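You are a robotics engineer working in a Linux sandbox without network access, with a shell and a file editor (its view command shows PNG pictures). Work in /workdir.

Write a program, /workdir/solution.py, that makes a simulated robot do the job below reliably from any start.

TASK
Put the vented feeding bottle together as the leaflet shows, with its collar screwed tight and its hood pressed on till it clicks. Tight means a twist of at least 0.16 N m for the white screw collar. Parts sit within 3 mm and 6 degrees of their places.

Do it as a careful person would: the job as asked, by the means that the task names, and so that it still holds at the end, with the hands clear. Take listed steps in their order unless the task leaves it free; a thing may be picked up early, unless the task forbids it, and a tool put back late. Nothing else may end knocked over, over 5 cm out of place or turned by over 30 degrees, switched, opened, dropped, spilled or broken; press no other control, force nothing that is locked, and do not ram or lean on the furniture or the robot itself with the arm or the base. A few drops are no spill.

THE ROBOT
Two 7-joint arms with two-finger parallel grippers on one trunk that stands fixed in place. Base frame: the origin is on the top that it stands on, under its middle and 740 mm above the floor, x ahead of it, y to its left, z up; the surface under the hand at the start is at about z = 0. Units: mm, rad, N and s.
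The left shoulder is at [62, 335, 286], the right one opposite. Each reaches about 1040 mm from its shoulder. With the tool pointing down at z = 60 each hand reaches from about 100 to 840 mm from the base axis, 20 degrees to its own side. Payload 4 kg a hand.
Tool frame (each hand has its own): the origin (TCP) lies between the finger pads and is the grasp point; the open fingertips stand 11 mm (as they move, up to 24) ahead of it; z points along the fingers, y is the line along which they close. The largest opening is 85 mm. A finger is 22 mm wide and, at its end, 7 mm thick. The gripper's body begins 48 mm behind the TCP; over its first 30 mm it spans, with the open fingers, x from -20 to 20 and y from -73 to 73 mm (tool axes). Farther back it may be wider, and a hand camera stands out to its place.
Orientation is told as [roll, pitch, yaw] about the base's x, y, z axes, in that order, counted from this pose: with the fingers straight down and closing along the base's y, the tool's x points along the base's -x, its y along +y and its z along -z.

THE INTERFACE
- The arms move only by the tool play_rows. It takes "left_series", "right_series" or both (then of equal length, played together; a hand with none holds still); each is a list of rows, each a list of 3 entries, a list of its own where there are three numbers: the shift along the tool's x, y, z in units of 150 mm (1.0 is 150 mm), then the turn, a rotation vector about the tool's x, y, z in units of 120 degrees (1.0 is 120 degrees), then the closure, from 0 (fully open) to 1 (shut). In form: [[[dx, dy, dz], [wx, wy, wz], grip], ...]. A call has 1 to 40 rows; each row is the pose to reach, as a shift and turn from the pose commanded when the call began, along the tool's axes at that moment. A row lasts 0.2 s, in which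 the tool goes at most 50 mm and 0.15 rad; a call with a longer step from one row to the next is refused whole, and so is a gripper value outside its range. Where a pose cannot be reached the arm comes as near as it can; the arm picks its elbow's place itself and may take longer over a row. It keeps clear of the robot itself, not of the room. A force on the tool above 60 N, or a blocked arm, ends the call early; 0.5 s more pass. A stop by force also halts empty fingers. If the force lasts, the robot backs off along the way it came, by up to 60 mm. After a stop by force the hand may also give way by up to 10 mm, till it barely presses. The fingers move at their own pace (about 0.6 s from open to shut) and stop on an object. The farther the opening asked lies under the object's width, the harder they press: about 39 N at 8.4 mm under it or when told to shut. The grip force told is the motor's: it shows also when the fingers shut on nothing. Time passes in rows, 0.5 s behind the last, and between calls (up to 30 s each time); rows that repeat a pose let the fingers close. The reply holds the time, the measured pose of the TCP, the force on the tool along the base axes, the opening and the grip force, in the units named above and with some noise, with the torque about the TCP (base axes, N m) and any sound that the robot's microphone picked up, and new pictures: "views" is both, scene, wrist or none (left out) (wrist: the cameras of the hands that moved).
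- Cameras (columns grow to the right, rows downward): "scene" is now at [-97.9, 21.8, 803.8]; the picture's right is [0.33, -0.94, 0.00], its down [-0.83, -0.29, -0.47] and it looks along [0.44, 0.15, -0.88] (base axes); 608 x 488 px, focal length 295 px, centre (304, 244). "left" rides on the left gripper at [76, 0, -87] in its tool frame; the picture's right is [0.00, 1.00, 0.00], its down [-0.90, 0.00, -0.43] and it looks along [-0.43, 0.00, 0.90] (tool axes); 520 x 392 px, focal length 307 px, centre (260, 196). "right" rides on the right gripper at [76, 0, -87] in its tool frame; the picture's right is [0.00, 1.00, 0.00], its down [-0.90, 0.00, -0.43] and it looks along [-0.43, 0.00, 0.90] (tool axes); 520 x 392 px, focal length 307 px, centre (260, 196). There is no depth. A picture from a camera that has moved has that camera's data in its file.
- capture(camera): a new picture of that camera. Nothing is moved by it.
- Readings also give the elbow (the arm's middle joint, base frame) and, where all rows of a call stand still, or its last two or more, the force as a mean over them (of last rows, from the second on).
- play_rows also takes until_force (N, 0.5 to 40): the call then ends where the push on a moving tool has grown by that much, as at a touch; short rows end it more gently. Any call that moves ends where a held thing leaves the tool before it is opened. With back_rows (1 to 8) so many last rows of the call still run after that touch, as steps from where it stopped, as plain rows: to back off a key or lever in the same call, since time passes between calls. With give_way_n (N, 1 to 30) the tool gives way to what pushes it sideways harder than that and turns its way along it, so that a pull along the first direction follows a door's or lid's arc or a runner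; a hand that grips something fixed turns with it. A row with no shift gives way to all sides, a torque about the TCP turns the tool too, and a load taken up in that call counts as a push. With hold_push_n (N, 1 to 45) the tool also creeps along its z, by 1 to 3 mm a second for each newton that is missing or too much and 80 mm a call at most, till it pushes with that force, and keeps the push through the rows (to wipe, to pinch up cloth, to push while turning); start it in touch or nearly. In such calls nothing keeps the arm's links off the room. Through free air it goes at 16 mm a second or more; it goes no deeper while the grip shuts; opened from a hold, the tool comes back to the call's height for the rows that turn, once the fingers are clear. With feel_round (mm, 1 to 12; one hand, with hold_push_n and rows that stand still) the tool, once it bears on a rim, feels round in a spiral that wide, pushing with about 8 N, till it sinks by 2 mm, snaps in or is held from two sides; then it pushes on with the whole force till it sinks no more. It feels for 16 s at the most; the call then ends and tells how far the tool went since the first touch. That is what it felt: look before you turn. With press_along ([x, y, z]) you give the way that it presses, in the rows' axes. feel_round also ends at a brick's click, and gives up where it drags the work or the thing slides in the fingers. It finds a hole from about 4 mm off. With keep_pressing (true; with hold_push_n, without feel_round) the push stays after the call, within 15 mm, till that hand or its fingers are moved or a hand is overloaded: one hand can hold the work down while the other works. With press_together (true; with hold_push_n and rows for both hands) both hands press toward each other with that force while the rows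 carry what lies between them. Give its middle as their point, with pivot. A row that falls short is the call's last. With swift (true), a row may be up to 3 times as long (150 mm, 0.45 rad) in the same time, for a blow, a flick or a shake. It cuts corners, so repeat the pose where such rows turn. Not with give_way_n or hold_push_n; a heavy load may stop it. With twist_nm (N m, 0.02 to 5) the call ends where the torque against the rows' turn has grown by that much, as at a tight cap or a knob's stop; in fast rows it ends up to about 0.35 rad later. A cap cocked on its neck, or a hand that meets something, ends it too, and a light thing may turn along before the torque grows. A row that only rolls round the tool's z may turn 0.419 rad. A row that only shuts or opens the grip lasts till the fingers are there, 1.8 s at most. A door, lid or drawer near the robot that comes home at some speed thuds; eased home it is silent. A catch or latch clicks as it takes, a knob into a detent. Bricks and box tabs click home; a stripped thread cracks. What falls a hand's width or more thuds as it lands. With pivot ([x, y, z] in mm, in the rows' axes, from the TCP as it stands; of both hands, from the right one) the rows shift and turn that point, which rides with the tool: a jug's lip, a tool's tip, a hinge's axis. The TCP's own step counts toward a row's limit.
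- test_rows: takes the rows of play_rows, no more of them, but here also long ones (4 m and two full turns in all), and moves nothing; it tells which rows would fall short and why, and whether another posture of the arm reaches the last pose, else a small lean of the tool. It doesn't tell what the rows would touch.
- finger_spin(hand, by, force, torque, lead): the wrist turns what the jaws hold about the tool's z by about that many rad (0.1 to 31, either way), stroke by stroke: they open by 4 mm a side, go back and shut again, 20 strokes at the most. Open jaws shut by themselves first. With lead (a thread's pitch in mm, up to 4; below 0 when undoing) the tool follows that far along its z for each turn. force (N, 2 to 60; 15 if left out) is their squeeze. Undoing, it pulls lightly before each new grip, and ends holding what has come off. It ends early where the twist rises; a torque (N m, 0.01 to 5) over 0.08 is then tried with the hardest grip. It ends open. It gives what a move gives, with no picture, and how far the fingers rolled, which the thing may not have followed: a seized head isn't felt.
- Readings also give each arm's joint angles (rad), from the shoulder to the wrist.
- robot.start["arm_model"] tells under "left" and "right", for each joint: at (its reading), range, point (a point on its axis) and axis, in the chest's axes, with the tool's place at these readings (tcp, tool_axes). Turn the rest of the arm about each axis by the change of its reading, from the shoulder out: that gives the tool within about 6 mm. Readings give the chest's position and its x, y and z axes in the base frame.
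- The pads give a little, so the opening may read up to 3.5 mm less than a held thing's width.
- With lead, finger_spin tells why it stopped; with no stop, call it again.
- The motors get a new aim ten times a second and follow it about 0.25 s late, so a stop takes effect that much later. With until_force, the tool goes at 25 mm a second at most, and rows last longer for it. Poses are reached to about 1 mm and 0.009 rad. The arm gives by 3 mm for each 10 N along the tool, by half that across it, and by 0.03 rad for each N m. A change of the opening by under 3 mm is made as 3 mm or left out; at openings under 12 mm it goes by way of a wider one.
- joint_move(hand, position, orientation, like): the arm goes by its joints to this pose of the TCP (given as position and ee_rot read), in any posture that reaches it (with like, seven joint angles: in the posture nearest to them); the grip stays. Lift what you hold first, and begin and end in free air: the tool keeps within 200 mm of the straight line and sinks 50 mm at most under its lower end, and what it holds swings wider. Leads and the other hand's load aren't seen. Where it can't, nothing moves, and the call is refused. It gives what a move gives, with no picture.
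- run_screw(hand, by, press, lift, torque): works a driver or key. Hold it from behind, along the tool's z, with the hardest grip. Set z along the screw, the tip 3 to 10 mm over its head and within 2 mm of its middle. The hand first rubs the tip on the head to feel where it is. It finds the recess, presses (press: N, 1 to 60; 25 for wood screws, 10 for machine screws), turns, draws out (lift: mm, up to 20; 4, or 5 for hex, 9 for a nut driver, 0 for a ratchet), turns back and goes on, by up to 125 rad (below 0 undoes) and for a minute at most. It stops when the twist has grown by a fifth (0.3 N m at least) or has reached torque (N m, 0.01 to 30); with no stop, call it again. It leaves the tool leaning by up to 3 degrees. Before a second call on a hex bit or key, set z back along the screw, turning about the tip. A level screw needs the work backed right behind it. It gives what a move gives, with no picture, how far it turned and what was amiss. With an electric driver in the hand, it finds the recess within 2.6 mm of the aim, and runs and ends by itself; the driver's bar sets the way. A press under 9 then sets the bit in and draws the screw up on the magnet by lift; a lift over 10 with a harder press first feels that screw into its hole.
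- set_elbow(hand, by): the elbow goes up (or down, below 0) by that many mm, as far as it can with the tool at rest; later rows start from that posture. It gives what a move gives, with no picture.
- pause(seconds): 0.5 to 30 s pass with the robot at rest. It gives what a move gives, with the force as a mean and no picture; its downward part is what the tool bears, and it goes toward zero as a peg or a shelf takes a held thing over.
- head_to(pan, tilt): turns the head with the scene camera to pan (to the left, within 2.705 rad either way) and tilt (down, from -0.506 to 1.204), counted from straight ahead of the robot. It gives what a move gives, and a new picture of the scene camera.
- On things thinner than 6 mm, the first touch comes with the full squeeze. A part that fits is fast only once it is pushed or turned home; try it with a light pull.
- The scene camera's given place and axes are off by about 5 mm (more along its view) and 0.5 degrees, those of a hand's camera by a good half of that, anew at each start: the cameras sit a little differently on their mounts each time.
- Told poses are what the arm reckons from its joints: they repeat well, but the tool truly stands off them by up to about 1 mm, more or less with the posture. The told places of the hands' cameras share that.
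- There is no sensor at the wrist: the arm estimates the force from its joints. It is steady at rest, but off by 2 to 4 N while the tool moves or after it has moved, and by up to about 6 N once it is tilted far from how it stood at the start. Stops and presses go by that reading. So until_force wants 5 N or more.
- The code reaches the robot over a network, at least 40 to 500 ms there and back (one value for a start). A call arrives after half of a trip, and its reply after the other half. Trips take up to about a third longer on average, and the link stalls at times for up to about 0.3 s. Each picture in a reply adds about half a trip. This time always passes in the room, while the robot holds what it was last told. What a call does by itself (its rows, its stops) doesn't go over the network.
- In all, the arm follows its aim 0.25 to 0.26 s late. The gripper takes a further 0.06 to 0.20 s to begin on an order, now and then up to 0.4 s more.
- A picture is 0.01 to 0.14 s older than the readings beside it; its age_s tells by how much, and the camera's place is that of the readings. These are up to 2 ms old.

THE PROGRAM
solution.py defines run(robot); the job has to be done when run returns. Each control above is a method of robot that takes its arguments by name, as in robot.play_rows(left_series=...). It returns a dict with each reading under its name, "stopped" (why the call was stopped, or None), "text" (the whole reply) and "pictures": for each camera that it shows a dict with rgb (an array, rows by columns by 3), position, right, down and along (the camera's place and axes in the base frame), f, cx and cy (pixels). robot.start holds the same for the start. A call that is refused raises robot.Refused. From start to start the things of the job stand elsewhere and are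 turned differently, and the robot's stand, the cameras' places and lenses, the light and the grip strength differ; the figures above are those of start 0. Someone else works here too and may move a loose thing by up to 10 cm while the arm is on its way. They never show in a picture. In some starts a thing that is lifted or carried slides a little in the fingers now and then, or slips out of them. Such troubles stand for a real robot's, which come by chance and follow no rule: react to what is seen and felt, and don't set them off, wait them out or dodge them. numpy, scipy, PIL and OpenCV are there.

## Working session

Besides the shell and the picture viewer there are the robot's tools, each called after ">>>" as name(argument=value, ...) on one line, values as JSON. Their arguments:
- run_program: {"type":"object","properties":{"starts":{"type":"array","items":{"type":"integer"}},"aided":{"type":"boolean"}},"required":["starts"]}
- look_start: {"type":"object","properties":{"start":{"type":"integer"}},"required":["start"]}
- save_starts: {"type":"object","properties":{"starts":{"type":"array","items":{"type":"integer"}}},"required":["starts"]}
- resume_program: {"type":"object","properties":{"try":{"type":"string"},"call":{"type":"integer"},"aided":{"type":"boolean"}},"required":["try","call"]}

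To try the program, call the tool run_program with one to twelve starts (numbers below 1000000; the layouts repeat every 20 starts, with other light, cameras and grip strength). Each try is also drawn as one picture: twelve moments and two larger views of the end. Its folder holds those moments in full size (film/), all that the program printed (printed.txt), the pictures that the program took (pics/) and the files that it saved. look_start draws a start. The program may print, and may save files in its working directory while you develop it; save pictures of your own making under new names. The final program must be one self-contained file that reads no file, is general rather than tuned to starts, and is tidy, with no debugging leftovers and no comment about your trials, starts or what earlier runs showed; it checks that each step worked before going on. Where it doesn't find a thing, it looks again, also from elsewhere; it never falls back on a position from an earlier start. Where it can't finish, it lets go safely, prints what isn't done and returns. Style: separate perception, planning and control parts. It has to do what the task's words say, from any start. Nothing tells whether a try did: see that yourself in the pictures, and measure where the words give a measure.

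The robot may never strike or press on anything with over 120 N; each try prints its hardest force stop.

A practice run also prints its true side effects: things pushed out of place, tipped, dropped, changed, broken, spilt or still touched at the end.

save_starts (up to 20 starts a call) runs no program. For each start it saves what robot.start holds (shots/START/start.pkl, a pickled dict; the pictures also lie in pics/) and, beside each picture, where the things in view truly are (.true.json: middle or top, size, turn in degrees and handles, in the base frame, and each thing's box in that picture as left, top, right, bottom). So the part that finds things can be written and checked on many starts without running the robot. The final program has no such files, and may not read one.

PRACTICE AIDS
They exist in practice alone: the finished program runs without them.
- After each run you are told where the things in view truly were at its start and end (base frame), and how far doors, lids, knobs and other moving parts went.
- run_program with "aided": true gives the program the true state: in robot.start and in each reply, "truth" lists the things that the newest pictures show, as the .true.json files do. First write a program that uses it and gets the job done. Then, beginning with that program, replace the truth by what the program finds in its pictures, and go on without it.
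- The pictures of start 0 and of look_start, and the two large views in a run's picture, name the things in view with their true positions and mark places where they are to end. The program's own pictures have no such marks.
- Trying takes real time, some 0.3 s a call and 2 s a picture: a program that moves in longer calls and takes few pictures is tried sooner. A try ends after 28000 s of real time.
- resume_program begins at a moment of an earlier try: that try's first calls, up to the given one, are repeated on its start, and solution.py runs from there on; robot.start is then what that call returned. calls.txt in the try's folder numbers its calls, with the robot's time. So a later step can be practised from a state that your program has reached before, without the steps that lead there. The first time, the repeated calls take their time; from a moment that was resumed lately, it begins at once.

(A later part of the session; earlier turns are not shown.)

```bash
cd /workdir; awk '$1>=118 && $1<=350' runs/031_start0/trace.txt | grep -v "feel 7.0 False" | cut -c1-150 | sed 's/ \[[-0-9. ]*\] misfit/ misfit/' | head -110
```

```text
118 take_up teat 0.73/0.8 31.7 4.3 [ 0.2 -0.2 24. ] [-0.8 -0.   1.2]
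119 DROP teat [283.    0.1  95.5]
120     play_rows heard: thud
120 !! Another attempt is needed: the teat slipped out of the fingers.
124   rivals teat [287.   3.]/136 0.55 202 [288.   5.]/163 0.55 202 [287.   3.]/137 0.55 200 [287.   5.]/161 0.55 201 [287.   3.]/137 0.53 193
124 locate teat True 1.10/1.0 err [  4.    8.7 -16. ] tilt 162.8/0
125 locate bottle True 0.57/0.5 err [-0.  -0.3  0. ] tilt 0.0/0
125 righting teat ('left', array([296.5,  14.2,  26.6]), array([-0.4, -0.4, -0.8]), array([ 655.5, -328.4,   35.6]), array([ 0.8, -0.3, -0.5]))
133 measure l teat False 0.33/1.0 err [  4.    8.7 -16. ] tilt 162.8/0 misfit +0.0
133 !! Another attempt is needed: the teat is not where it was.
137   rivals teat [281.  -1.]/129 0.60 227 [278.  -1.]/164 0.60 227 [280.  -1.]/131 0.60 226 [278.  -2.]/164 0.59 225 [280.   0.]/137 0.59 222
137 locate teat True 1.19/1.0 err [-10.1   2.8 -16.2] tilt 164.3/0
138 locate bottle True 0.66/0.8 err [-1.1  0.5  0. ] tilt 0.0/0
138 righting teat ('left', array([279.8,   0.6,  33.1]), array([-0.2,  0. , -1. ]), array([ 332.7, -207.7,   38.7]), array([-0.4, -0.3, -0.9]))
141 measure l teat True 1.20/1.0 err [  0.2  -4.2 -17.2] tilt 170.0/0 misfit +5.9
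143 measure l teat True 1.13/1.0 err [  0.8   2.3 -18.4] tilt 170.7/0 misfit +7.6
145 measure l teat True 1.25/1.0 err [  0.6   1.9 -18.9] tilt 171.1/0 misfit +1.4
148 measure l teat True 1.11/1.0 err [ -0.    2.  -19.8] tilt 169.8/0 misfit +3.3
152 measure l teat True 0.80/1.0 err [  0.7   1.7 -20.3] tilt 171.5/0 misfit +2.9
159   feel 6.0 True z 33.0 seat [  90.7 -345.3 -109.4]
163   rivals teat [ 334. -207.]/126 0.36 132 [ 331. -209.]/136 0.36 137 [ 319. -219.]/1 0.36 197 [ 320. -219.]/1 0.35 196 [ 333. -206.]/129 0.34 108
163 locate teat True 0.71/1.0 err [-1.8 -2.1  2.4] tilt 1.0/0
167 measure l teat True 0.76/1.0 err [-3.7 -2.6  3. ] tilt 4.4/0 misfit +2.9
169 measure l teat True 0.78/1.0 err [-2.9 -1.   5. ] tilt 0.0/0 misfit +7.8
173 measure l teat True 0.80/1.0 err [-1.5 -0.7  7.5] tilt 0.0/0 misfit +7.3
178 take_up teat 0.69/0.8 31.7 3.1 [ 0.   0.1 22.7] [ 2.1  0.  -2.5]
180     play_rows heard: thud
180 !! Another attempt is needed: the teat slipped out of the fingers.
200   rivals teat [249. -28.]/148 0.56 695 [248. -28.]/144 0.50 588 [251. -28.]/164 0.47 562 [251. -31.]/103 0.46 751 [249. -32.]/101 0.46 740
200 locate teat True 0.54/5.8 err [ 0.  -0.3  2.2] tilt 103.3/118
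216 locate bottle True 0.46/3.8 err [-0.2 -0.3  0. ] tilt 0.0/0
216 righting teat ('right', array([245.3, -18. ,  37.1]), array([ 0.1, -0.2, -1. ]), array([ 658.4, -338.6,   34.1]), array([ 0.2,  0.9, -0.5]))
224 measure r teat True 0.88/1.0 err [ 0.3 -1.1 -1.1] tilt 117.0/118 misfit +0.0
226 measure r teat True 0.83/1.0 err [ 0.5 -1.1 -1.4] tilt 118.8/118 misfit +0.2
230 measure r teat True 0.79/1.0 err [ 0.7 -1.2 -1.2] tilt 118.2/118 misfit +0.5
237   feel 6.0 True z 35.1 seat [ 419.4 -470.8 -120.2]
243   rivals teat [ 657. -344.]/126 0.52 195 [ 657. -345.]/160 0.52 213 [ 655. -344.]/138 0.52 192 [ 655. -345.]/166 0.51 210 [ 657. -345.]/148 0.51 2
243 locate teat True 0.81/1.0 err [-0.   0.5  2.4] tilt 2.6/0
246 measure r teat True 0.81/1.0 err [-0.2  0.8  2.3] tilt 0.0/0 misfit +0.0
248 measure r teat True 0.86/1.0 err [0.1 1.  1.5] tilt 0.0/0 misfit +0.8
252 measure r teat True 0.81/1.0 err [-0.2  0.6  0. ] tilt 0.0/0 misfit +1.8
255 take_up teat 0.70/0.8 31.7 4.7 [-0.4  0.3 24.5] [-0.7  0.   1.4]
258 follow teat True 0.73/0.8 [ 0.3 -0.2 -0.5  0.9] [ 0.2 -0.2 -0.1 -0. ] err [-0.1  0.5  1.1] tilt 0.3/0 31.4 3.6
258 locate bottle True 0.83/0.7 err [-0.5 -0.2  0. ] tilt 0.0/0
261 follow teat True 0.72/0.8 [ 0.8  0.  -1.5  1.9] [ 0.7  0.1 -0.7 -0. ] err [-0.1  0.1  0.8] tilt 0.2/0 31.4 3.7
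264   feel 6.0 True z 172.6 seat [0.2 0.4 7.6]
266   feel 6.0 True z 160.5 goal [0.2 0.4 3.5]
270 inspect teat 0.89/1.0 [-0.1 -1.1 -1. ] err [ 0.7 -0.3 -0.5] tilt 0.8/0
274 measure r screw collar True 0.70/1.0 err [ 0.2 -0.   0. ] tilt 0.0/0 misfit +0.1
276 measure r screw collar True 0.69/1.0 err [0.1 0.  0. ] tilt 0.0/0 misfit +0.1
280 measure r screw collar True 0.56/1.0 err [ 0.2  0.  -0. ] tilt 0.0/0 misfit +0.1
283 take_up screw collar 0.54/1.0 56.3 30.5 [ 0.1  0.3 19.7] [-0.6  0.   0.5]
285 DROP screw collar [244.7  -4.7 198.4]
286     play_rows heard: thud
286 !! Another attempt is needed: the screw collar slipped out of the fingers.
289   rivals screw collar [254.  -9.]/1 0.30 335 [252.   0.]/135 0.27 196 [252.  -4.]/178 0.25 184 [282.  29.]/96 0.21 112 [191.  -4.]/91 0.19 131
289 locate screw collar True 0.60/1.0 err [ 0.9 -2.8 -6.6] tilt 1.2/10
290 locate bottle True 0.74/0.5 err [ 0.5 -0.1  0.5] tilt 0.0/0
294 measure r screw collar True 0.68/1.0 err [-1.2 -0.3 -6. ] tilt 8.5/10 misfit +2.0
296 measure r screw collar True 0.66/1.0 err [-1.4  0.3 -3.4] tilt 10.0/10 misfit +5.4
300 measure r screw collar True 0.56/1.0 err [-0.6  0.5 -1.5] tilt 10.4/10 misfit +2.2
305 take_up screw collar 0.57/1.0 57.9 33.5 [ 0.4  0.2 20.5] [ 0.7  0.  -0.8]
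308 follow screw collar True 0.44/1.0 [-0.1 -0.1  0.4 -1.2] [ 0.1 -0.1  0.3 -0. ] err [-0.7 -0.1 -1.8] tilt 0.0/1 57.9 33.3
308 locate bottle True 0.75/0.7 err [ 0.2 -0.   0.5] tilt 0.0/0
311 follow screw collar True 0.50/1.0 [-0.5  0.  -0.1  0.2] [-0.3  0.1 -0.2 -0. ] err [-0.4 -0.7 -1.2] tilt 0.0/1 57.6 32.4
314   feel 6.0 True z 149.8 seat [ 0.7  0.  -1.6]
318 inspect screw collar 0.51/0.8 [-0.7  0.  -1.8] err [-1.5 -0.  -1.8] tilt 0.5/0
322 has_moved False 0.44/0.5
332 measure l bottle True 0.57/0.7 err [-3.1  3.6  0. ] tilt 0.0/0 misfit +3.5
334 measure l bottle True 0.56/0.7 err [-2.4  3.2  0. ] tilt 0.0/0 misfit +3.9
338 measure l bottle True 0.47/0.6 err [-1.7  2.4  0. ] tilt 0.0/0 misfit +5.5
341     finger_spin fingers rolled: 12.776
341     finger_spin strokes: 6
341     finger_spin stopped: the twist at the wrist rose to the torque asked for
344 inspect screw collar 0.49/0.9 [ 3.7 -2.7  7. ] err [ 2.1 -0.4  7. ] tilt 1.8/0
346 inspect screw collar 0.52/1.8 [ 3.5 -2.6  7.5] err [ 1.6 -0.2  7.5] tilt 1.5/0
346 !! Another attempt is needed: the collar got tight before it was down.
```

```bash
cd /workdir; grep -h "fingers rolled" runs/0{2[0-9],30}_*/trace.txt | awk '{printf "%.1f ",$NF}'; echo; grep -i "slip\|left the tool" runs/0{[01][0-9],2[0-9],30}_*/printed.txt | cut -c1-140 | head -20; cat > tools/tr.sh <<'E'
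#!/bin/bash
# tr.sh run_start from to
f=$(printf "/workdir/runs/%03d_start%s/trace.txt" ${1%_*} ${1#*_})
awk -v a=$2 -v b=$3 '$1>=a && $1<=b' $f | grep -v "feel 7.0 False\|strokes\|locate bottle True" | sed 's/ \[[-0-9. ]*\] misfit/ mf/; s/array(//g; s/vent //; s/screw //; s/Another attempt is needed: //; s/  */ /g' | cut -c1-${4:-150}
E
chmod +x tools/tr.sh; tools/tr.sh 31_1 64 330
```

```text
0.0 0.0 0.0 0.0 0.0 0.0 0.0 0.0 0.0 0.0 0.0 0.0 12.2 12.1 12.4 12.5 12.9 12.5 12.6 -7.0 7.2 12.7 12.1 12.2 -7.0 6.9 12.3 12.6 12.3 12.8 12.3 12.1 12.6 12.3 12.6 12.1 13.1 12.1 12.2 12.2 12.5 12.3 11.6 0.3 12.3 
runs/006_start0/printed.txt:   TEXT ['stopped in row 3 (right hand): the held thing left the tool; the commanded pose is now the measured on
runs/012_start0/printed.txt:28 0.4 z 108.3 yaw -107 Fz -1.1 Mz -0.03 w 0.0 bottle:63/0/-47 teat:156/0/51 collar:131/0/-6 hood:25/0/-108 ['st
runs/021_start4/printed.txt:92 Another attempt is needed: the teat slipped out of the fingers.
runs/027_start25/printed.txt:67 Another attempt is needed: the vent plug slipped out of the fingers.
 65 DROP plug [ 404.5 -134.6 154.9]
 66 play_rows heard: thud
 66 !! the plug slipped out of the fingers.
 70 rivals plug [ 352. -160.]/1 0.43 242 [ 352. -159.]/179 0.36 165
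 70 locate plug True 0.86/1.0 err [-0.3 0.3 2.4] tilt 1.2/0
 75 measure r plug True 0.85/1.0 err [ 1.5 -1. 2.1] tilt 0.0/0 mf +0.1
 77 measure r plug True 0.89/1.0 err [ 1.4 -0.8 1.4] tilt 0.0/0 mf +0.4
 81 measure r plug True 0.70/0.9 err [ 0.5 -0.2 0.2] tilt 0.0/0 mf +1.6
 86 take_up plug 0.66/0.7 23.5 25.1 [ 2.9 -0.8 25.3] [ 0.1 -0. -0.1]
 89 follow plug True 0.64/0.7 [-0.9 0.1 1.6 0.3] [-0.8 0.2 1.5 0. ] err [ 1.1 -0.5 -0.2] tilt 0.1/0 23.5 24.9
 92 follow plug True 0.76/0.7 [-0.7 -0.3 1.2 -0.2] [-0.8 -0.3 1.3 -0. ] err [ 0.6 -0.1 0.2] tilt 0.2/0 23.5 25.3
 95 feel 6.0 True z 166.3 seat [-0.4 0.2 5. ]
 96 feel 18.0 True z 161.5 seat [0.6 0.8 0.2]
100 inspect plug 0.88/1.0 [-0.5 1. -0.5] err [-0.6 -0.2 -0.5] tilt 0.2/0
104 measure r teat True 0.87/1.0 err [ 1.3 -1.7 0. ] tilt 0.0/0 mf +0.1
106 measure r teat True 0.90/1.0 err [ 1.2 -1.7 0. ] tilt 0.0/0 mf +0.1
110 measure r teat True 0.87/1.0 err [ 0.8 -1.8 0. ] tilt 0.0/0 mf +1.0
113 take_up teat 0.75/0.8 31.5 4.1 [-0.2 0.3 22.8] [-0. 0. -0.3]
115 DROP teat [350.9 -48.4 167.1]
116 play_rows heard: thud
116 !! the teat slipped out of the fingers.
120 rivals teat [311. -3.]/119 0.52 279 [310. -3.]/115 0.51 272 [310. -3.]/115 0.51 271 [322. 4.]/112 0.31 144 [321. -9.]/108 0.29 135
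120 locate teat True 1.03/1.0 err [ 0.9 -0.4 -1.7] tilt 118.9/118
121 righting teat ('left', [330.8, 2. , 30.8]), [-0.6, -0.3, -0.8]), [541.7, 190.1, 32.6]), [-0.2, -0.9, -0.5]))
129 measure l teat True 0.95/1.0 err [-2.5 1.4 -1.4] tilt 117.2/118 mf +0.0
131 measure l teat True 0.95/1.0 err [-0.8 -0. -1.4] tilt 117.7/118 mf +0.4
133 measure l teat True 0.92/1.0 err [-0.9 0. -1.6] tilt 118.1/118 mf +0.0
136 measure l teat True 0.88/1.0 err [-0.6 0.1 -1.3] tilt 116.7/118 mf +0.0
140 measure l teat True 0.76/1.0 err [-0.7 0.1 0.1] tilt 116.2/118 mf +2.6
149 feel 6.0 True z 24.5 seat [ 182.2 264.1 -134.7]
156 rivals teat [535. 172.]/167 0.51 220 [535. 172.]/163 0.50 215 [535. 172.]/154 0.49 204 [535. 173.]/154 0.49 204 [537. 171.]/156 0.49 201
156 locate teat True 1.02/1.0 err [ -8.4 -7. -12.4] tilt 167.2/0
156 righting teat ('right', [520.3, 168.7, 23.5]), [ 0.7, 0.1, -0.7]), [452.4, 206. , 36.5]), [-0.4, 0.7, -0.5]))
163 measure r teat False 0.24/1.0 err [ -8.4 -7. -12.4] tilt 167.2/0 mf +0.0
163 !! the teat is not where it was.
167 rivals teat [541. 167.]/122 0.49 196 [541. 168.]/123 0.48 172 [539. 166.]/164 0.48 203 [539. 167.]/154 0.47 187 [539. 167.]/152 0.47 198
167 locate teat True 0.96/1.0 err [ -4.8 -11. -12.1] tilt 163.6/0
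168 righting teat ('right', [526.9, 169. , 26.6]), [ 0.6, -0.1, -0.8]), [452.4, 206.1, 35.6]), [-0.4, 0.7, -0.5]))
171 measure r teat True 0.80/1.0 err [-14.2 4.1 -12.1] tilt 153.2/0 mf +13.2
173 measure r teat True 0.52/1.0 err [-11.9 5. -9.4] tilt 144.0/0 mf +3.2
177 measure r teat False 0.41/1.0 err [-11.9 5. -9.4] tilt 144.0/0 mf -16.4
177 !! the teat is not where it was.
197 locate teat True 0.62/4.0 err [ 1.6 -1. 2.4] tilt 1.6/0
220 measure l teat True 0.77/1.0 err [ 0.4 -0.7 2.2] tilt 0.0/0 mf +0.2
222 measure l teat True 0.81/1.0 err [ 0.5 -0.6 1.8] tilt 0.0/0 mf +0.2
226 measure l teat True 0.83/1.0 err [ 0.3 -0.5 1.5] tilt 0.0/0 mf +0.3
229 take_up teat 0.71/0.8 31.2 3.9 [-0.4 -0.2 24. ] [ 0.5 -0. -0.3]
232 follow teat True 0.75/0.8 [-0.3 -0.2 -0.4 1.9] [-0.4 -0.2 0.2 -0. ] err [ 0.9 -1.6 1.8] tilt 0.1/0 31.2 4.0
235 follow teat True 0.76/0.8 [ 0.3 0.2 -0.5 1.2] [ 0.3 0.2 -0.3 -0. ] err [ 0.6 -1.5 1.6] tilt 0.1/0 31.2 3.8
238 feel 6.0 True z 173.7 seat [-0.8 -0.5 9.2]
240 feel 6.0 True z 160.1 goal [0.3 0.1 3.6]
244 inspect teat 0.87/1.0 [0.2 0.6 0.9] err [ 0.4 -1.1 1.4] tilt 0.5/0
248 measure l collar True 0.67/1.0 err [ 0. -0.7 0. ] tilt 0.0/0 mf +0.1
250 measure l collar True 0.66/1.0 err [ 0. -0.6 0.1] tilt 0.0/0 mf +0.3
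254 measure l collar True 0.57/1.0 err [ 0. -0.5 0.1] tilt 0.0/0 mf +0.9
257 take_up collar 0.55/1.0 57.2 37.4 [ 0.2 -0.3 20.8] [ 0.1 0. -0.1]
259 DROP collar [284.8 3.1 198.2]
260 play_rows heard: thud
260 !! the collar slipped out of the fingers.
263 rivals collar [222. -43.]/112 0.19 113 [215. -37.]/1 0.17 144 [213. -44.]/90 0.16 86 [282. -43.]/97 0.15 90 [211. -42.]/177 0.15 76
263 locate collar True 0.35/1.0 err [ -3.4 3.4 -10.6] tilt 0.6/151
268 measure l collar False 0.31/0.9 err [ -3.4 3.4 -10.6] tilt 0.6/151 mf +0.0
268 !! the collar is not where it was.
270 rivals collar [217. -44.]/76 0.17 96 [218. -45.]/5 0.17 144 [338. -23.]/78 0.17 90 [211. -40.]/76 0.16 89 [339. -23.]/79 0.16 87
270 locate collar False 
273 rivals collar [219. -41.]/179 0.25 226 [220. -39.]/1 0.24 319 [222. -35.]/108 0.20 148 [ 423. -137.]/84 0.18 113 [213. -43.]/85 0.16 105
273 locate collar True 0.37/1.9 err [ 2. 1.2 -10.6] tilt 1.1/151
282 measure r collar False 0.30/1.0 err [ 2. 1.2 -10.6] tilt 1.1/151 mf +0.0
282 !! the collar is not where it was.
300 rivals collar [224. -36.]/100 0.26 468 [221. -37.]/92 0.23 355 [221. -36.]/1 0.21 435 [217. -39.]/179 0.20 275 [-93. 16.]/88 0.18 147
300 locate collar False 0.30/6.0 
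320 rivals collar [222. -37.]/93 0.27 994 [218. -39.]/179 0.24 788 [220. -38.]/1 0.24 1101 [-100. 400.]/89 0.22 154 [219. -39.]/88 0.21 571
320 locate collar False 0.26/13.7 
320 !! Stopped, because the collar is not to be found. Not done: the screw collar is not fitted; the hood is not fitted; the collar is not tight; the 
320 end t 790.2
```

```bash
cd /workdir; cat runs/0{2[0-9],30}_*/printed.txt | grep "Another\|Stopped" | sed 's/^[0-9]* //; s/Another attempt is needed: //' | cut -c1-90 | sort | uniq -c | sort -rn | head -24; ls -d runs/0{2[0-9],30}_* | wc -l; tools/tr.sh 31_2 70 260 130 | grep -v "^ *[0-9]* follow"
```

```text
      6 the bottle has been moved.
      6 no hand can take the vent plug.
      4 the vent plug is not where it was.
      4 the hood is not where it was.
      2 the fingers didn't get hold of the teat.
      2 the collar got tight before it was down.
      2 the bottle is not where it was.
      1 the vent plug slipped out of the fingers.
      1 the vent plug doesn't come to stand.
      1 the teat slipped out of the fingers.
      1 the teat is not where it was.
      1 the teat has been moved.
      1 the teat doesn't sit right.
      1 the fingers touched something on their way to the screw collar.
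      1 Stopped, because the teat is not to be found. Not done: the teat is not fitted; the screw 
      1 Stopped, because no hand can take the hood. Not done: the hood is not fitted; the hood has
      1 Stopped, because 7 attempts at the vent plug went wrong. Not done: the vent plug is not fi
48
 70 DROP plug [188.5 -48.2 153. ]
 71 play_rows heard: thud
 71 !! the plug slipped out of the fingers.
 75 rivals plug
 75 locate plug False 
 75 locate bottle False 0.18/0.8 err [195.2 205.5 127. ] tilt 0.0/180
 78 rivals plug [ 24. -221.]/180 0.52 378 [ 24. -221.]/180 0.52 380 [ 23. -224.]/5 0.43 362 [ 23. -224.]/1 0.42 359
 78 locate plug True 0.64/2.0 err [ 1.7 -2.1 2.4] tilt 4.6/180
 87 measure l plug True 0.67/1.0 err [0.3 1.4 2.5] tilt 0.0/180 mf +0.0
 89 measure l plug True 0.66/1.0 err [-0.4 -0.2 2.5] tilt 0.0/180 mf +0.2
 91 measure l plug True 0.51/1.0 err [-0.3 -0.4 2.5] tilt 0.0/180 mf +0.1
 94 measure l plug True 0.75/1.0 err [-0.4 -0.3 2.5] tilt 0.0/180 mf +0.2
 98 measure l plug True 0.64/0.9 err [-0.8 0.3 2.5] tilt 0.0/180 mf +2.1
100 take_hold failed 32.0 42.9
100 !! the fingers didn't get hold of the plug.
104 locate plug True 0.94/1.0 err [0.4 2. 2. ] tilt 178.8/180
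105 rivals bottle
105 locate bottle False err [-0.8 0.1 0. ] tilt 0.0/0
108 righting plug ('left', [ 29.1, -215.6, 28.6]), [-0.5, -0.3, -0.8]), [ 349.8, -321.3, 36.7]), [ 0.4, -0.3, -0.9]))
111 measure l plug True 0.95/1.0 err [1.4 2.7 1.5] tilt 177.7/180 mf +0.3
113 measure l plug False 0.01/1.0 NOCOL err [-58.6 -15.3 1.5] tilt 177.7/180 mf -0.3
113 !! the plug is not where it was.
131 rivals plug [ 82. -204.]/179 0.51 547 [ 82. -205.]/1 0.44 560
131 locate plug True 0.56/3.7 err [ 0.8 -0.1 2.4] tilt 1.4/180
150 measure l plug True 0.60/1.0 err [-0.9 -0.2 2.5] tilt 0.0/180 mf +0.0
152 measure l plug True 0.67/1.0 err [-0.9 -0. 2.5] tilt 0.0/180 mf +0.1
156 measure l plug True 0.60/0.9 err [-1.5 -0.3 2.3] tilt 0.0/180 mf +0.9
158 take_hold failed 31.6 43.0
158 !! the fingers didn't get hold of the plug.
162 locate plug True 0.83/1.0 err [1.8 1.2 2. ] tilt 179.4/179
163 rivals bottle
163 locate bottle False err [-1.1 -0.7 0. ] tilt 0.0/0
166 righting plug ('left', [ 88.1, -203.5, 28.9]), [-0.4, -0.1, -0.9]), [ 351. , -322.5, 34.3]), [ 0.4, -0.3, -0.9]))
169 measure l plug True 0.77/1.0 err [2. 0.7 1.9] tilt 179.8/179 mf +0.0
171 measure l plug True 0.81/1.0 err [1.6 0.5 1. ] tilt 178.8/179 mf +0.7
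175 measure l plug True 0.78/1.0 err [0.8 0.4 0.4] tilt 177.1/179 mf +0.7
184 feel 6.0 True z 34.6 seat [ 138.6 -307.7 -103.3]
188 locate plug True 0.94/1.0 err [-1. 0.2 2. ] tilt 179.3/180
188 righting plug ('right', [ 375.2, -338.3, 28.2]), [-0.1, 0.2, -1. ]), [244.7, 321.7, 30.2]), [-0.3, 0.4, -0.9]))
196 measure r plug True 0.88/1.0 err [ 0.9 -0.4 1.7] tilt 178.6/180 mf +0.1
198 measure r plug True 0.88/1.0 err [ 0.6 -0.1 1.4] tilt 178.5/180 mf +0.4
202 measure r plug True 0.84/1.0 err [0.1 0.4 0.2] tilt 178.4/180 mf +2.2
211 !! the plug slipped out of the fingers.
215 rivals plug [178. 439.]/1 0.42 234 [179. 437.]/178 0.40 185
215 locate plug False 0.85/1.0 
218 rivals plug [179. 437.]/178 0.54 384 [178. 439.]/1 0.54 438
218 locate plug True 0.80/2.0 err [-0.1 -1.4 2.4] tilt 1.1/0
222 measure r plug True 0.89/1.0 err [0.4 0.3 2.3] tilt 0.0/0 mf +0.0
224 measure r plug True 0.98/1.0 err [0.3 0.3 2. ] tilt 0.0/0 mf +0.1
228 measure r plug True 0.87/0.9 err [0.2 0.6 0.9] tilt 0.0/0 mf +1.2
231 take_up plug 0.73/0.7 23.6 33.8 [-3.2 0.6 25.7] [-0. -0. 0.4]
232 play_rows heard: thud
232 !! the plug slipped out of the fingers.
252 rivals plug [160. 411.]/177 0.48 369 [161. 411.]/179 0.48 367 [160. 415.]/2 0.46 433 [160. 415.]/1 0.45 423
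252 locate plug True 0.67/2.1 err [-2.3 -2.6 2.4] tilt 2.2/0
```

```bash
cd /workdir; tools/tr.sh 31_3 161 310 130 | grep -v "^ *[0-9]* follow"; echo; tools/tr.sh 31_5 64 110 130
```

```text
162 DROP collar [232.6 -33.8 199.3]
163 play_rows heard: thud
163 !! the collar slipped out of the fingers.
166 locate collar False 0.68/1.0 
166 locate bottle False 0.30/0.7 err [-160.9 4.2 117. ] tilt 0.0/172
169 locate collar True 0.65/2.0 err [-7.1 -5.3 -0.6] tilt 179.1/172
170 righting collar ('left', [373. , -4.7, 32.1]), [ 0.2, 0. , -1. ]), [ 224.2, -179. , 44.1]), [-0.4, -0.3, -0.9]))
173 measure l collar True 0.72/1.0 err [-5. -4.3 -1. ] tilt 179.1/172 mf +0.3
175 measure l collar True 0.72/1.0 err [-5.1 -4. -1.9] tilt 179.0/172 mf +1.0
179 measure l collar True 0.58/1.0 err [-5.2 -4. -3.3] tilt 178.0/172 mf +1.8
186 feel 6.0 True z 44.9 seat [ 4.9 -182.8 -74.5]
190 locate collar True 0.66/1.0 err [-0.8 -1.3 -1.6] tilt 178.4/180
190 righting collar ('left', [ 208.7, -189.7, 30.2]), [-0.3, -0.3, -0.9]), [ 270.1, -329.5, 40.4]), [-0.3, -0.4, -0.9]))
194 measure l collar True 0.68/1.0 err [-0.1 -1.5 -1.4] tilt 177.6/180 mf +0.0
196 measure l collar True 0.67/1.0 err [ 0.1 -0.7 -0.6] tilt 178.4/180 mf +0.7
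200 measure l collar True 0.59/1.0 err [ 0.2 -0.7 -0.6] tilt 178.3/180 mf +0.0
207 feel 6.0 True z 40.8 seat [ 51.1 -328.6 -81.2]
211 rivals collar [ 253. -367.]/179 0.35 298 [ 252. -368.]/2 0.28 299 [ 236. -262.]/99 0.22 166 [ 275. -163.]/82 0.19 83 [ 165. -2
211 locate collar True 0.55/1.0 err [-14.8 -33.2 -10.6] tilt 2.0/126
215 measure l collar True 0.63/1.0 err [-14.3 -32.7 -10.2] tilt 0.0/126 mf +0.3
217 measure l collar True 0.58/1.0 err [-13.8 -32.3 -8.9] tilt 0.0/126 mf +1.6
221 measure l collar True 0.46/1.0 err [-15.8 -31.9 -10.3] tilt 0.0/126 mf +11.2
226 take_up collar 0.40/1.0 56.0 38.8 [-3.5 0.4 21.3] [0.3 0. 0.4]
235 feel 6.0 True z 174.0 seat [-0.1 -0.2 8.2]
236 feel 7.0 True z 173.5 seat [ 0.1 -0.3 7.7]
237 feel 14.0 True z 173.5 seat [0.5 0.1 7.7]
246 feel 6.0 True z 175.2 seat [ 0. 0.1 -1.8]
250 inspect collar 0.47/0.9 [1.5 1.7 0.2] err [ 1.3 1.8 -17.8] tilt 0.4/179
258 has_moved False 0.28/0.5
268 measure l bottle True 0.46/0.7 err [ 0.2 -0.2 -18. ] tilt 0.0/179 mf +0.1
270 measure l bottle True 0.40/0.7 err [ -0.1 0.3 -18. ] tilt 0.0/179 mf +1.5
274 measure l bottle False 0.26/0.6 err [ -0.1 0.3 -18. ] tilt 0.0/179 mf -1.6
274 !! the bottle is not where it was.
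290 has_moved False 0.25/0.5
300 measure l bottle True 0.49/0.7 err [ 0.4 -0.4 -18. ] tilt 0.0/179 mf +0.4
302 measure l bottle True 0.42/0.7 err [ 0.1 0.6 -18. ] tilt 0.0/179 mf +4.0
306 measure l bottle False 0.25/0.6 err [ 0.1 0.6 -18. ] tilt 0.0/179 mf -4.3
306 !! the bottle is not where it was.

 65 DROP plug [108. 169.6 154.8]
 66 play_rows heard: thud
 66 !! the plug slipped out of the fingers.
 70 locate plug False 0.68/1.0 
 70 rivals bottle
 70 locate bottle False err [173.9 -21.3 127. ] tilt 0.0/180
 73 rivals plug [-44. 150.]/179 0.44 295 [-46. 151.]/0 0.34 247
 73 locate plug True 0.66/2.0 err [ 0.3 -0.8 2. ] tilt 178.5/180
 74 righting plug ('right', [-37.2, 150.2, 28.9]), [-0.4, 0. , -0.9]), [ 531.2, -322.6, 34.5]), [ 0.4, -0.3, -0.9]))
 77 measure r plug True 0.81/1.0 err [ 0.2 -0.3 1.9] tilt 176.5/180 mf +0.0
 79 measure r plug True 0.85/1.0 err [ 0.1 -0.4 1.8] tilt 176.5/180 mf +0.1
 83 measure r plug True 0.86/1.0 err [-0.2 -0.3 1. ] tilt 175.9/180 mf +0.7
 90 play_rows heard: thud
 90 !! the plug slipped out of the fingers.
 93 rivals plug [ 96. 164.]/179 0.13 31 [ 97. 164.]/1 0.11 25
 93 locate plug False 0.26/1.0 
 96 locate plug False 0.31/1.1 
 96 !! A look is left out: the robot refused joint_move (it found no way there; nothing moved).
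 96 !! A look is left out: the robot refused joint_move (it found no way there; nothing moved).
104 rivals plug [105. 157.]/179 0.19 81 [104. 158.]/0 0.18 78
104 locate plug False 0.27/2.0 
106 rivals plug [101. 158.]/1 0.17 71 [103. 158.]/178 0.16 51
106 locate plug False 0.22/3.0 
108 rivals plug [101. 159.]/1 0.14 30 [105. 158.]/179 0.13 21
108 locate plug False 0.17/3.7 
```

```bash
cd /workdir; tools/tr.sh 31_4 510 670 130 | grep -v "^ *[0-9]* follow"; echo; tools/tr.sh 31_2 380 400 130
```

```text
511 DROP hood [192.2 34.4 198.1]
512 play_rows heard: thud
512 !! the hood slipped out of the fingers.
515 rivals hood [73. 72.]/180 0.45 183 [75. 67.]/104 0.37 151 [74. 78.]/100 0.36 145 [73. 78.]/107 0.36 145 [77. 76.]/102 0.36 150
515 locate hood True 0.89/1.0 err [-4.2 -1.7 2.4] tilt 179.8/180
516 righting hood ('right', [77.6, 75.8, 37.7]), [-0.3, -0.2, -0.9]), [ 236.4, -115.8, 45.3]), [ 0.3, -0.4, -0.9]))
525 measure r hood True 1.06/1.0 err [0.2 0.5 2.2] tilt 179.0/180 mf +0.1
527 measure r hood True 1.11/1.0 err [-0.1 0.3 1.4] tilt 178.5/180 mf +0.5
531 measure r hood True 1.12/1.0 err [-0.1 0.2 0.4] tilt 178.7/180 mf +0.7
538 feel 6.0 True z 46.1 seat [ 8.7 -234.3 -98.1]
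542 rivals hood [ 253. -143.]/178 0.49 201 [ 251. -139.]/121 0.39 146 [ 250. -140.]/120 0.39 145 [ 250. -140.]/113 0.37 149 [ 245.
542 locate hood True 0.98/1.0 err [ 1.3 -2.5 -1.6] tilt 177.9/180
542 righting hood ('left', [ 252.7, -142.5, 40.8]), [-0., -0., -1.]), [ 153.7, -208.6, 42.2]), [-0.5, -0.2, -0.9]))
552 measure l hood True 0.87/1.0 err [-1.8 2.9 -0.8] tilt 176.6/180 mf +2.1
554 measure l hood True 0.84/1.0 err [-1.5 2.4 0.9] tilt 176.7/180 mf +4.3
558 measure l hood True 0.83/1.0 err [-1.2 1. 3.3] tilt 179.6/180 mf +4.9
567 feel 6.0 True z 40.6 seat [ -68. -333.2 -99.8]
571 rivals hood [ 135. -216.]/179 0.47 196 [ 137. -215.]/121 0.38 137 [ 137. -216.]/123 0.37 132 [ 137. -216.]/120 0.36 129 [ 141.
571 locate hood True 0.94/1.0 err [-0.8 -1.3 2.4] tilt 178.8/180
571 righting hood ('left', [ 143.9, -209.9, 31.8]), [-0.6, -0.4, -0.7]), [ 241.4, -327.6, 39.7]), [-0.4, -0.7, -0.5]))
575 measure l hood True 0.94/1.0 err [-1.2 -2.1 2.1] tilt 179.2/180 mf +0.0
577 measure l hood True 0.91/1.0 err [-1. -2.8 2.5] tilt 178.7/180 mf +0.8
581 measure l hood True 0.90/1.0 err [-104.5 -72.8 3.3] tilt 179.0/180 mf +2.6
581 !! the hood has been moved.
585 !! A look is left out: the robot refused joint_move (it found no way there; nothing moved).
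585 !! A look is left out: the robot refused joint_move (it found no way there; nothing moved).
585 !! A look is left out: the robot refused joint_move (it found no way there; nothing moved).
592 rivals hood [ 135. -215.]/176 0.50 198 [ 137. -208.]/100 0.40 173 [ 134. -208.]/107 0.39 164 [ 140. -219.]/99 0.39 165 [ 140. 
592 locate hood False 1.00/1.0 
595 locate hood True 0.96/2.0 err [-1.4 -0.5 2.4] tilt 178.6/180
596 locate bottle False 0.13/0.5 err [-1.3 0.8 0. ] tilt 0.0/0
599 righting hood ('left', [ 139. , -208.2, 35.2]), [-0.3, -0.5, -0.8]), [ 239.8, -330.8, 40.6]), [-0.1, -0.5, -0.9]))
607 measure l hood True 0.95/1.0 err [-0.6 -1.9 2.3] tilt 179.1/180 mf +0.0
609 measure l hood True 0.89/1.0 err [-0.1 -1.2 2.9] tilt 176.7/180 mf +0.5
613 measure l hood True 0.86/1.0 err [ 0.6 -0.7 3.4] tilt 177.7/180 mf +0.6
620 feel 6.0 True z 40.6 seat [ 19.3 -442.6 -106.3]
624 rivals hood [ 233. -367.]/177 0.48 185 [ 239. -369.]/114 0.37 154 [ 226. -366.]/111 0.37 153 [ 239. -366.]/105 0.37 150 [ 229.
624 locate hood True 0.97/1.0 err [-1.5 1.3 2.4] tilt 176.8/180
624 righting hood ('left', [ 235.3, -362.4, 38. ]), [-0.2, -0.4, -0.9]), [ 237.8, -115.8, 45.3]), [-0.4, -0.3, -0.9]))
628 measure l hood True 1.06/1.0 err [-1.1 1.3 2.5] tilt 177.4/180 mf +0.0
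630 measure l hood True 1.13/1.0 err [-1. 1.3 2.9] tilt 177.7/180 mf +0.2
634 measure l hood True 1.15/1.0 err [-0.6 1.5 3.5] tilt 178.7/180 mf +0.7
641 feel 6.0 True z 49.1 seat [ 20.2 -234.6 -94.1]
645 rivals hood [ 210. -137.]/177 0.44 178 [ 212. -131.]/100 0.36 147 [ 217. -137.]/103 0.36 140 [ 218. -139.]/100 0.36 145 [ 218.
645 locate hood True 0.89/1.0 err [-4.9 -4.8 -1.6] tilt 177.3/180
645 righting hood ('left', [ 213.2, -137.2, 39.8]), [-0.2, -0. , -1. ]), [ 241.4, -327.5, 41.7]), [-0.3, -0.4, -0.9]))
649 measure l hood True 0.91/1.0 err [-3.2 -1.1 -1. ] tilt 177.5/180 mf +0.6
651 measure l hood True 0.82/1.0 err [-2.4 -0.5 0.8] tilt 179.5/180 mf +2.9
655 measure l hood True 0.84/1.0 err [-1.2 -0.8 2.4] tilt 179.2/180 mf +2.4
662 play_rows heard: thud
662 !! the hood slipped out of the fingers.
663 play_rows heard: thud, thud

380 DROP collar [220.6 16.8 198. ]
381 play_rows heard: thud
381 !! the collar slipped out of the fingers.
384 rivals collar [183. 74.]/86 0.27 221 [144. 74.]/93 0.24 194 [147. 80.]/86 0.21 140 [171. 74.]/94 0.21 136 [254. 32.]/177 0.19 
384 locate collar False 
384 inspect collar 0.40/0.8 [ 5.6 -0.6 -9. ] err [-28.5 -52.5 104. ] tilt 3.3/159
388 measure l collar False 0.31/1.0 err [-28.5 -52.5 104. ] tilt 3.3/159 mf +0.0
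388 !! the collar is not where it was.
389 rivals collar [252. 30.]/177 0.31 261 [253. 33.]/3 0.30 335 [254. 26.]/120 0.27 198 [316. 93.]/94 0.21 162 [257. 26.]/94 0.19 
389 locate collar True 0.60/1.0 err [ 0.8 0.9 -4.6] tilt 2.8/159
394 measure l collar True 0.36/1.0 err [-4.8 -7.3 -4.3] tilt 9.5/159 mf +0.2
396 measure l collar False 0.28/1.0 err [-4.8 -7.3 -4.3] tilt 9.5/159 mf -0.2
396 !! the collar is not where it was.
```

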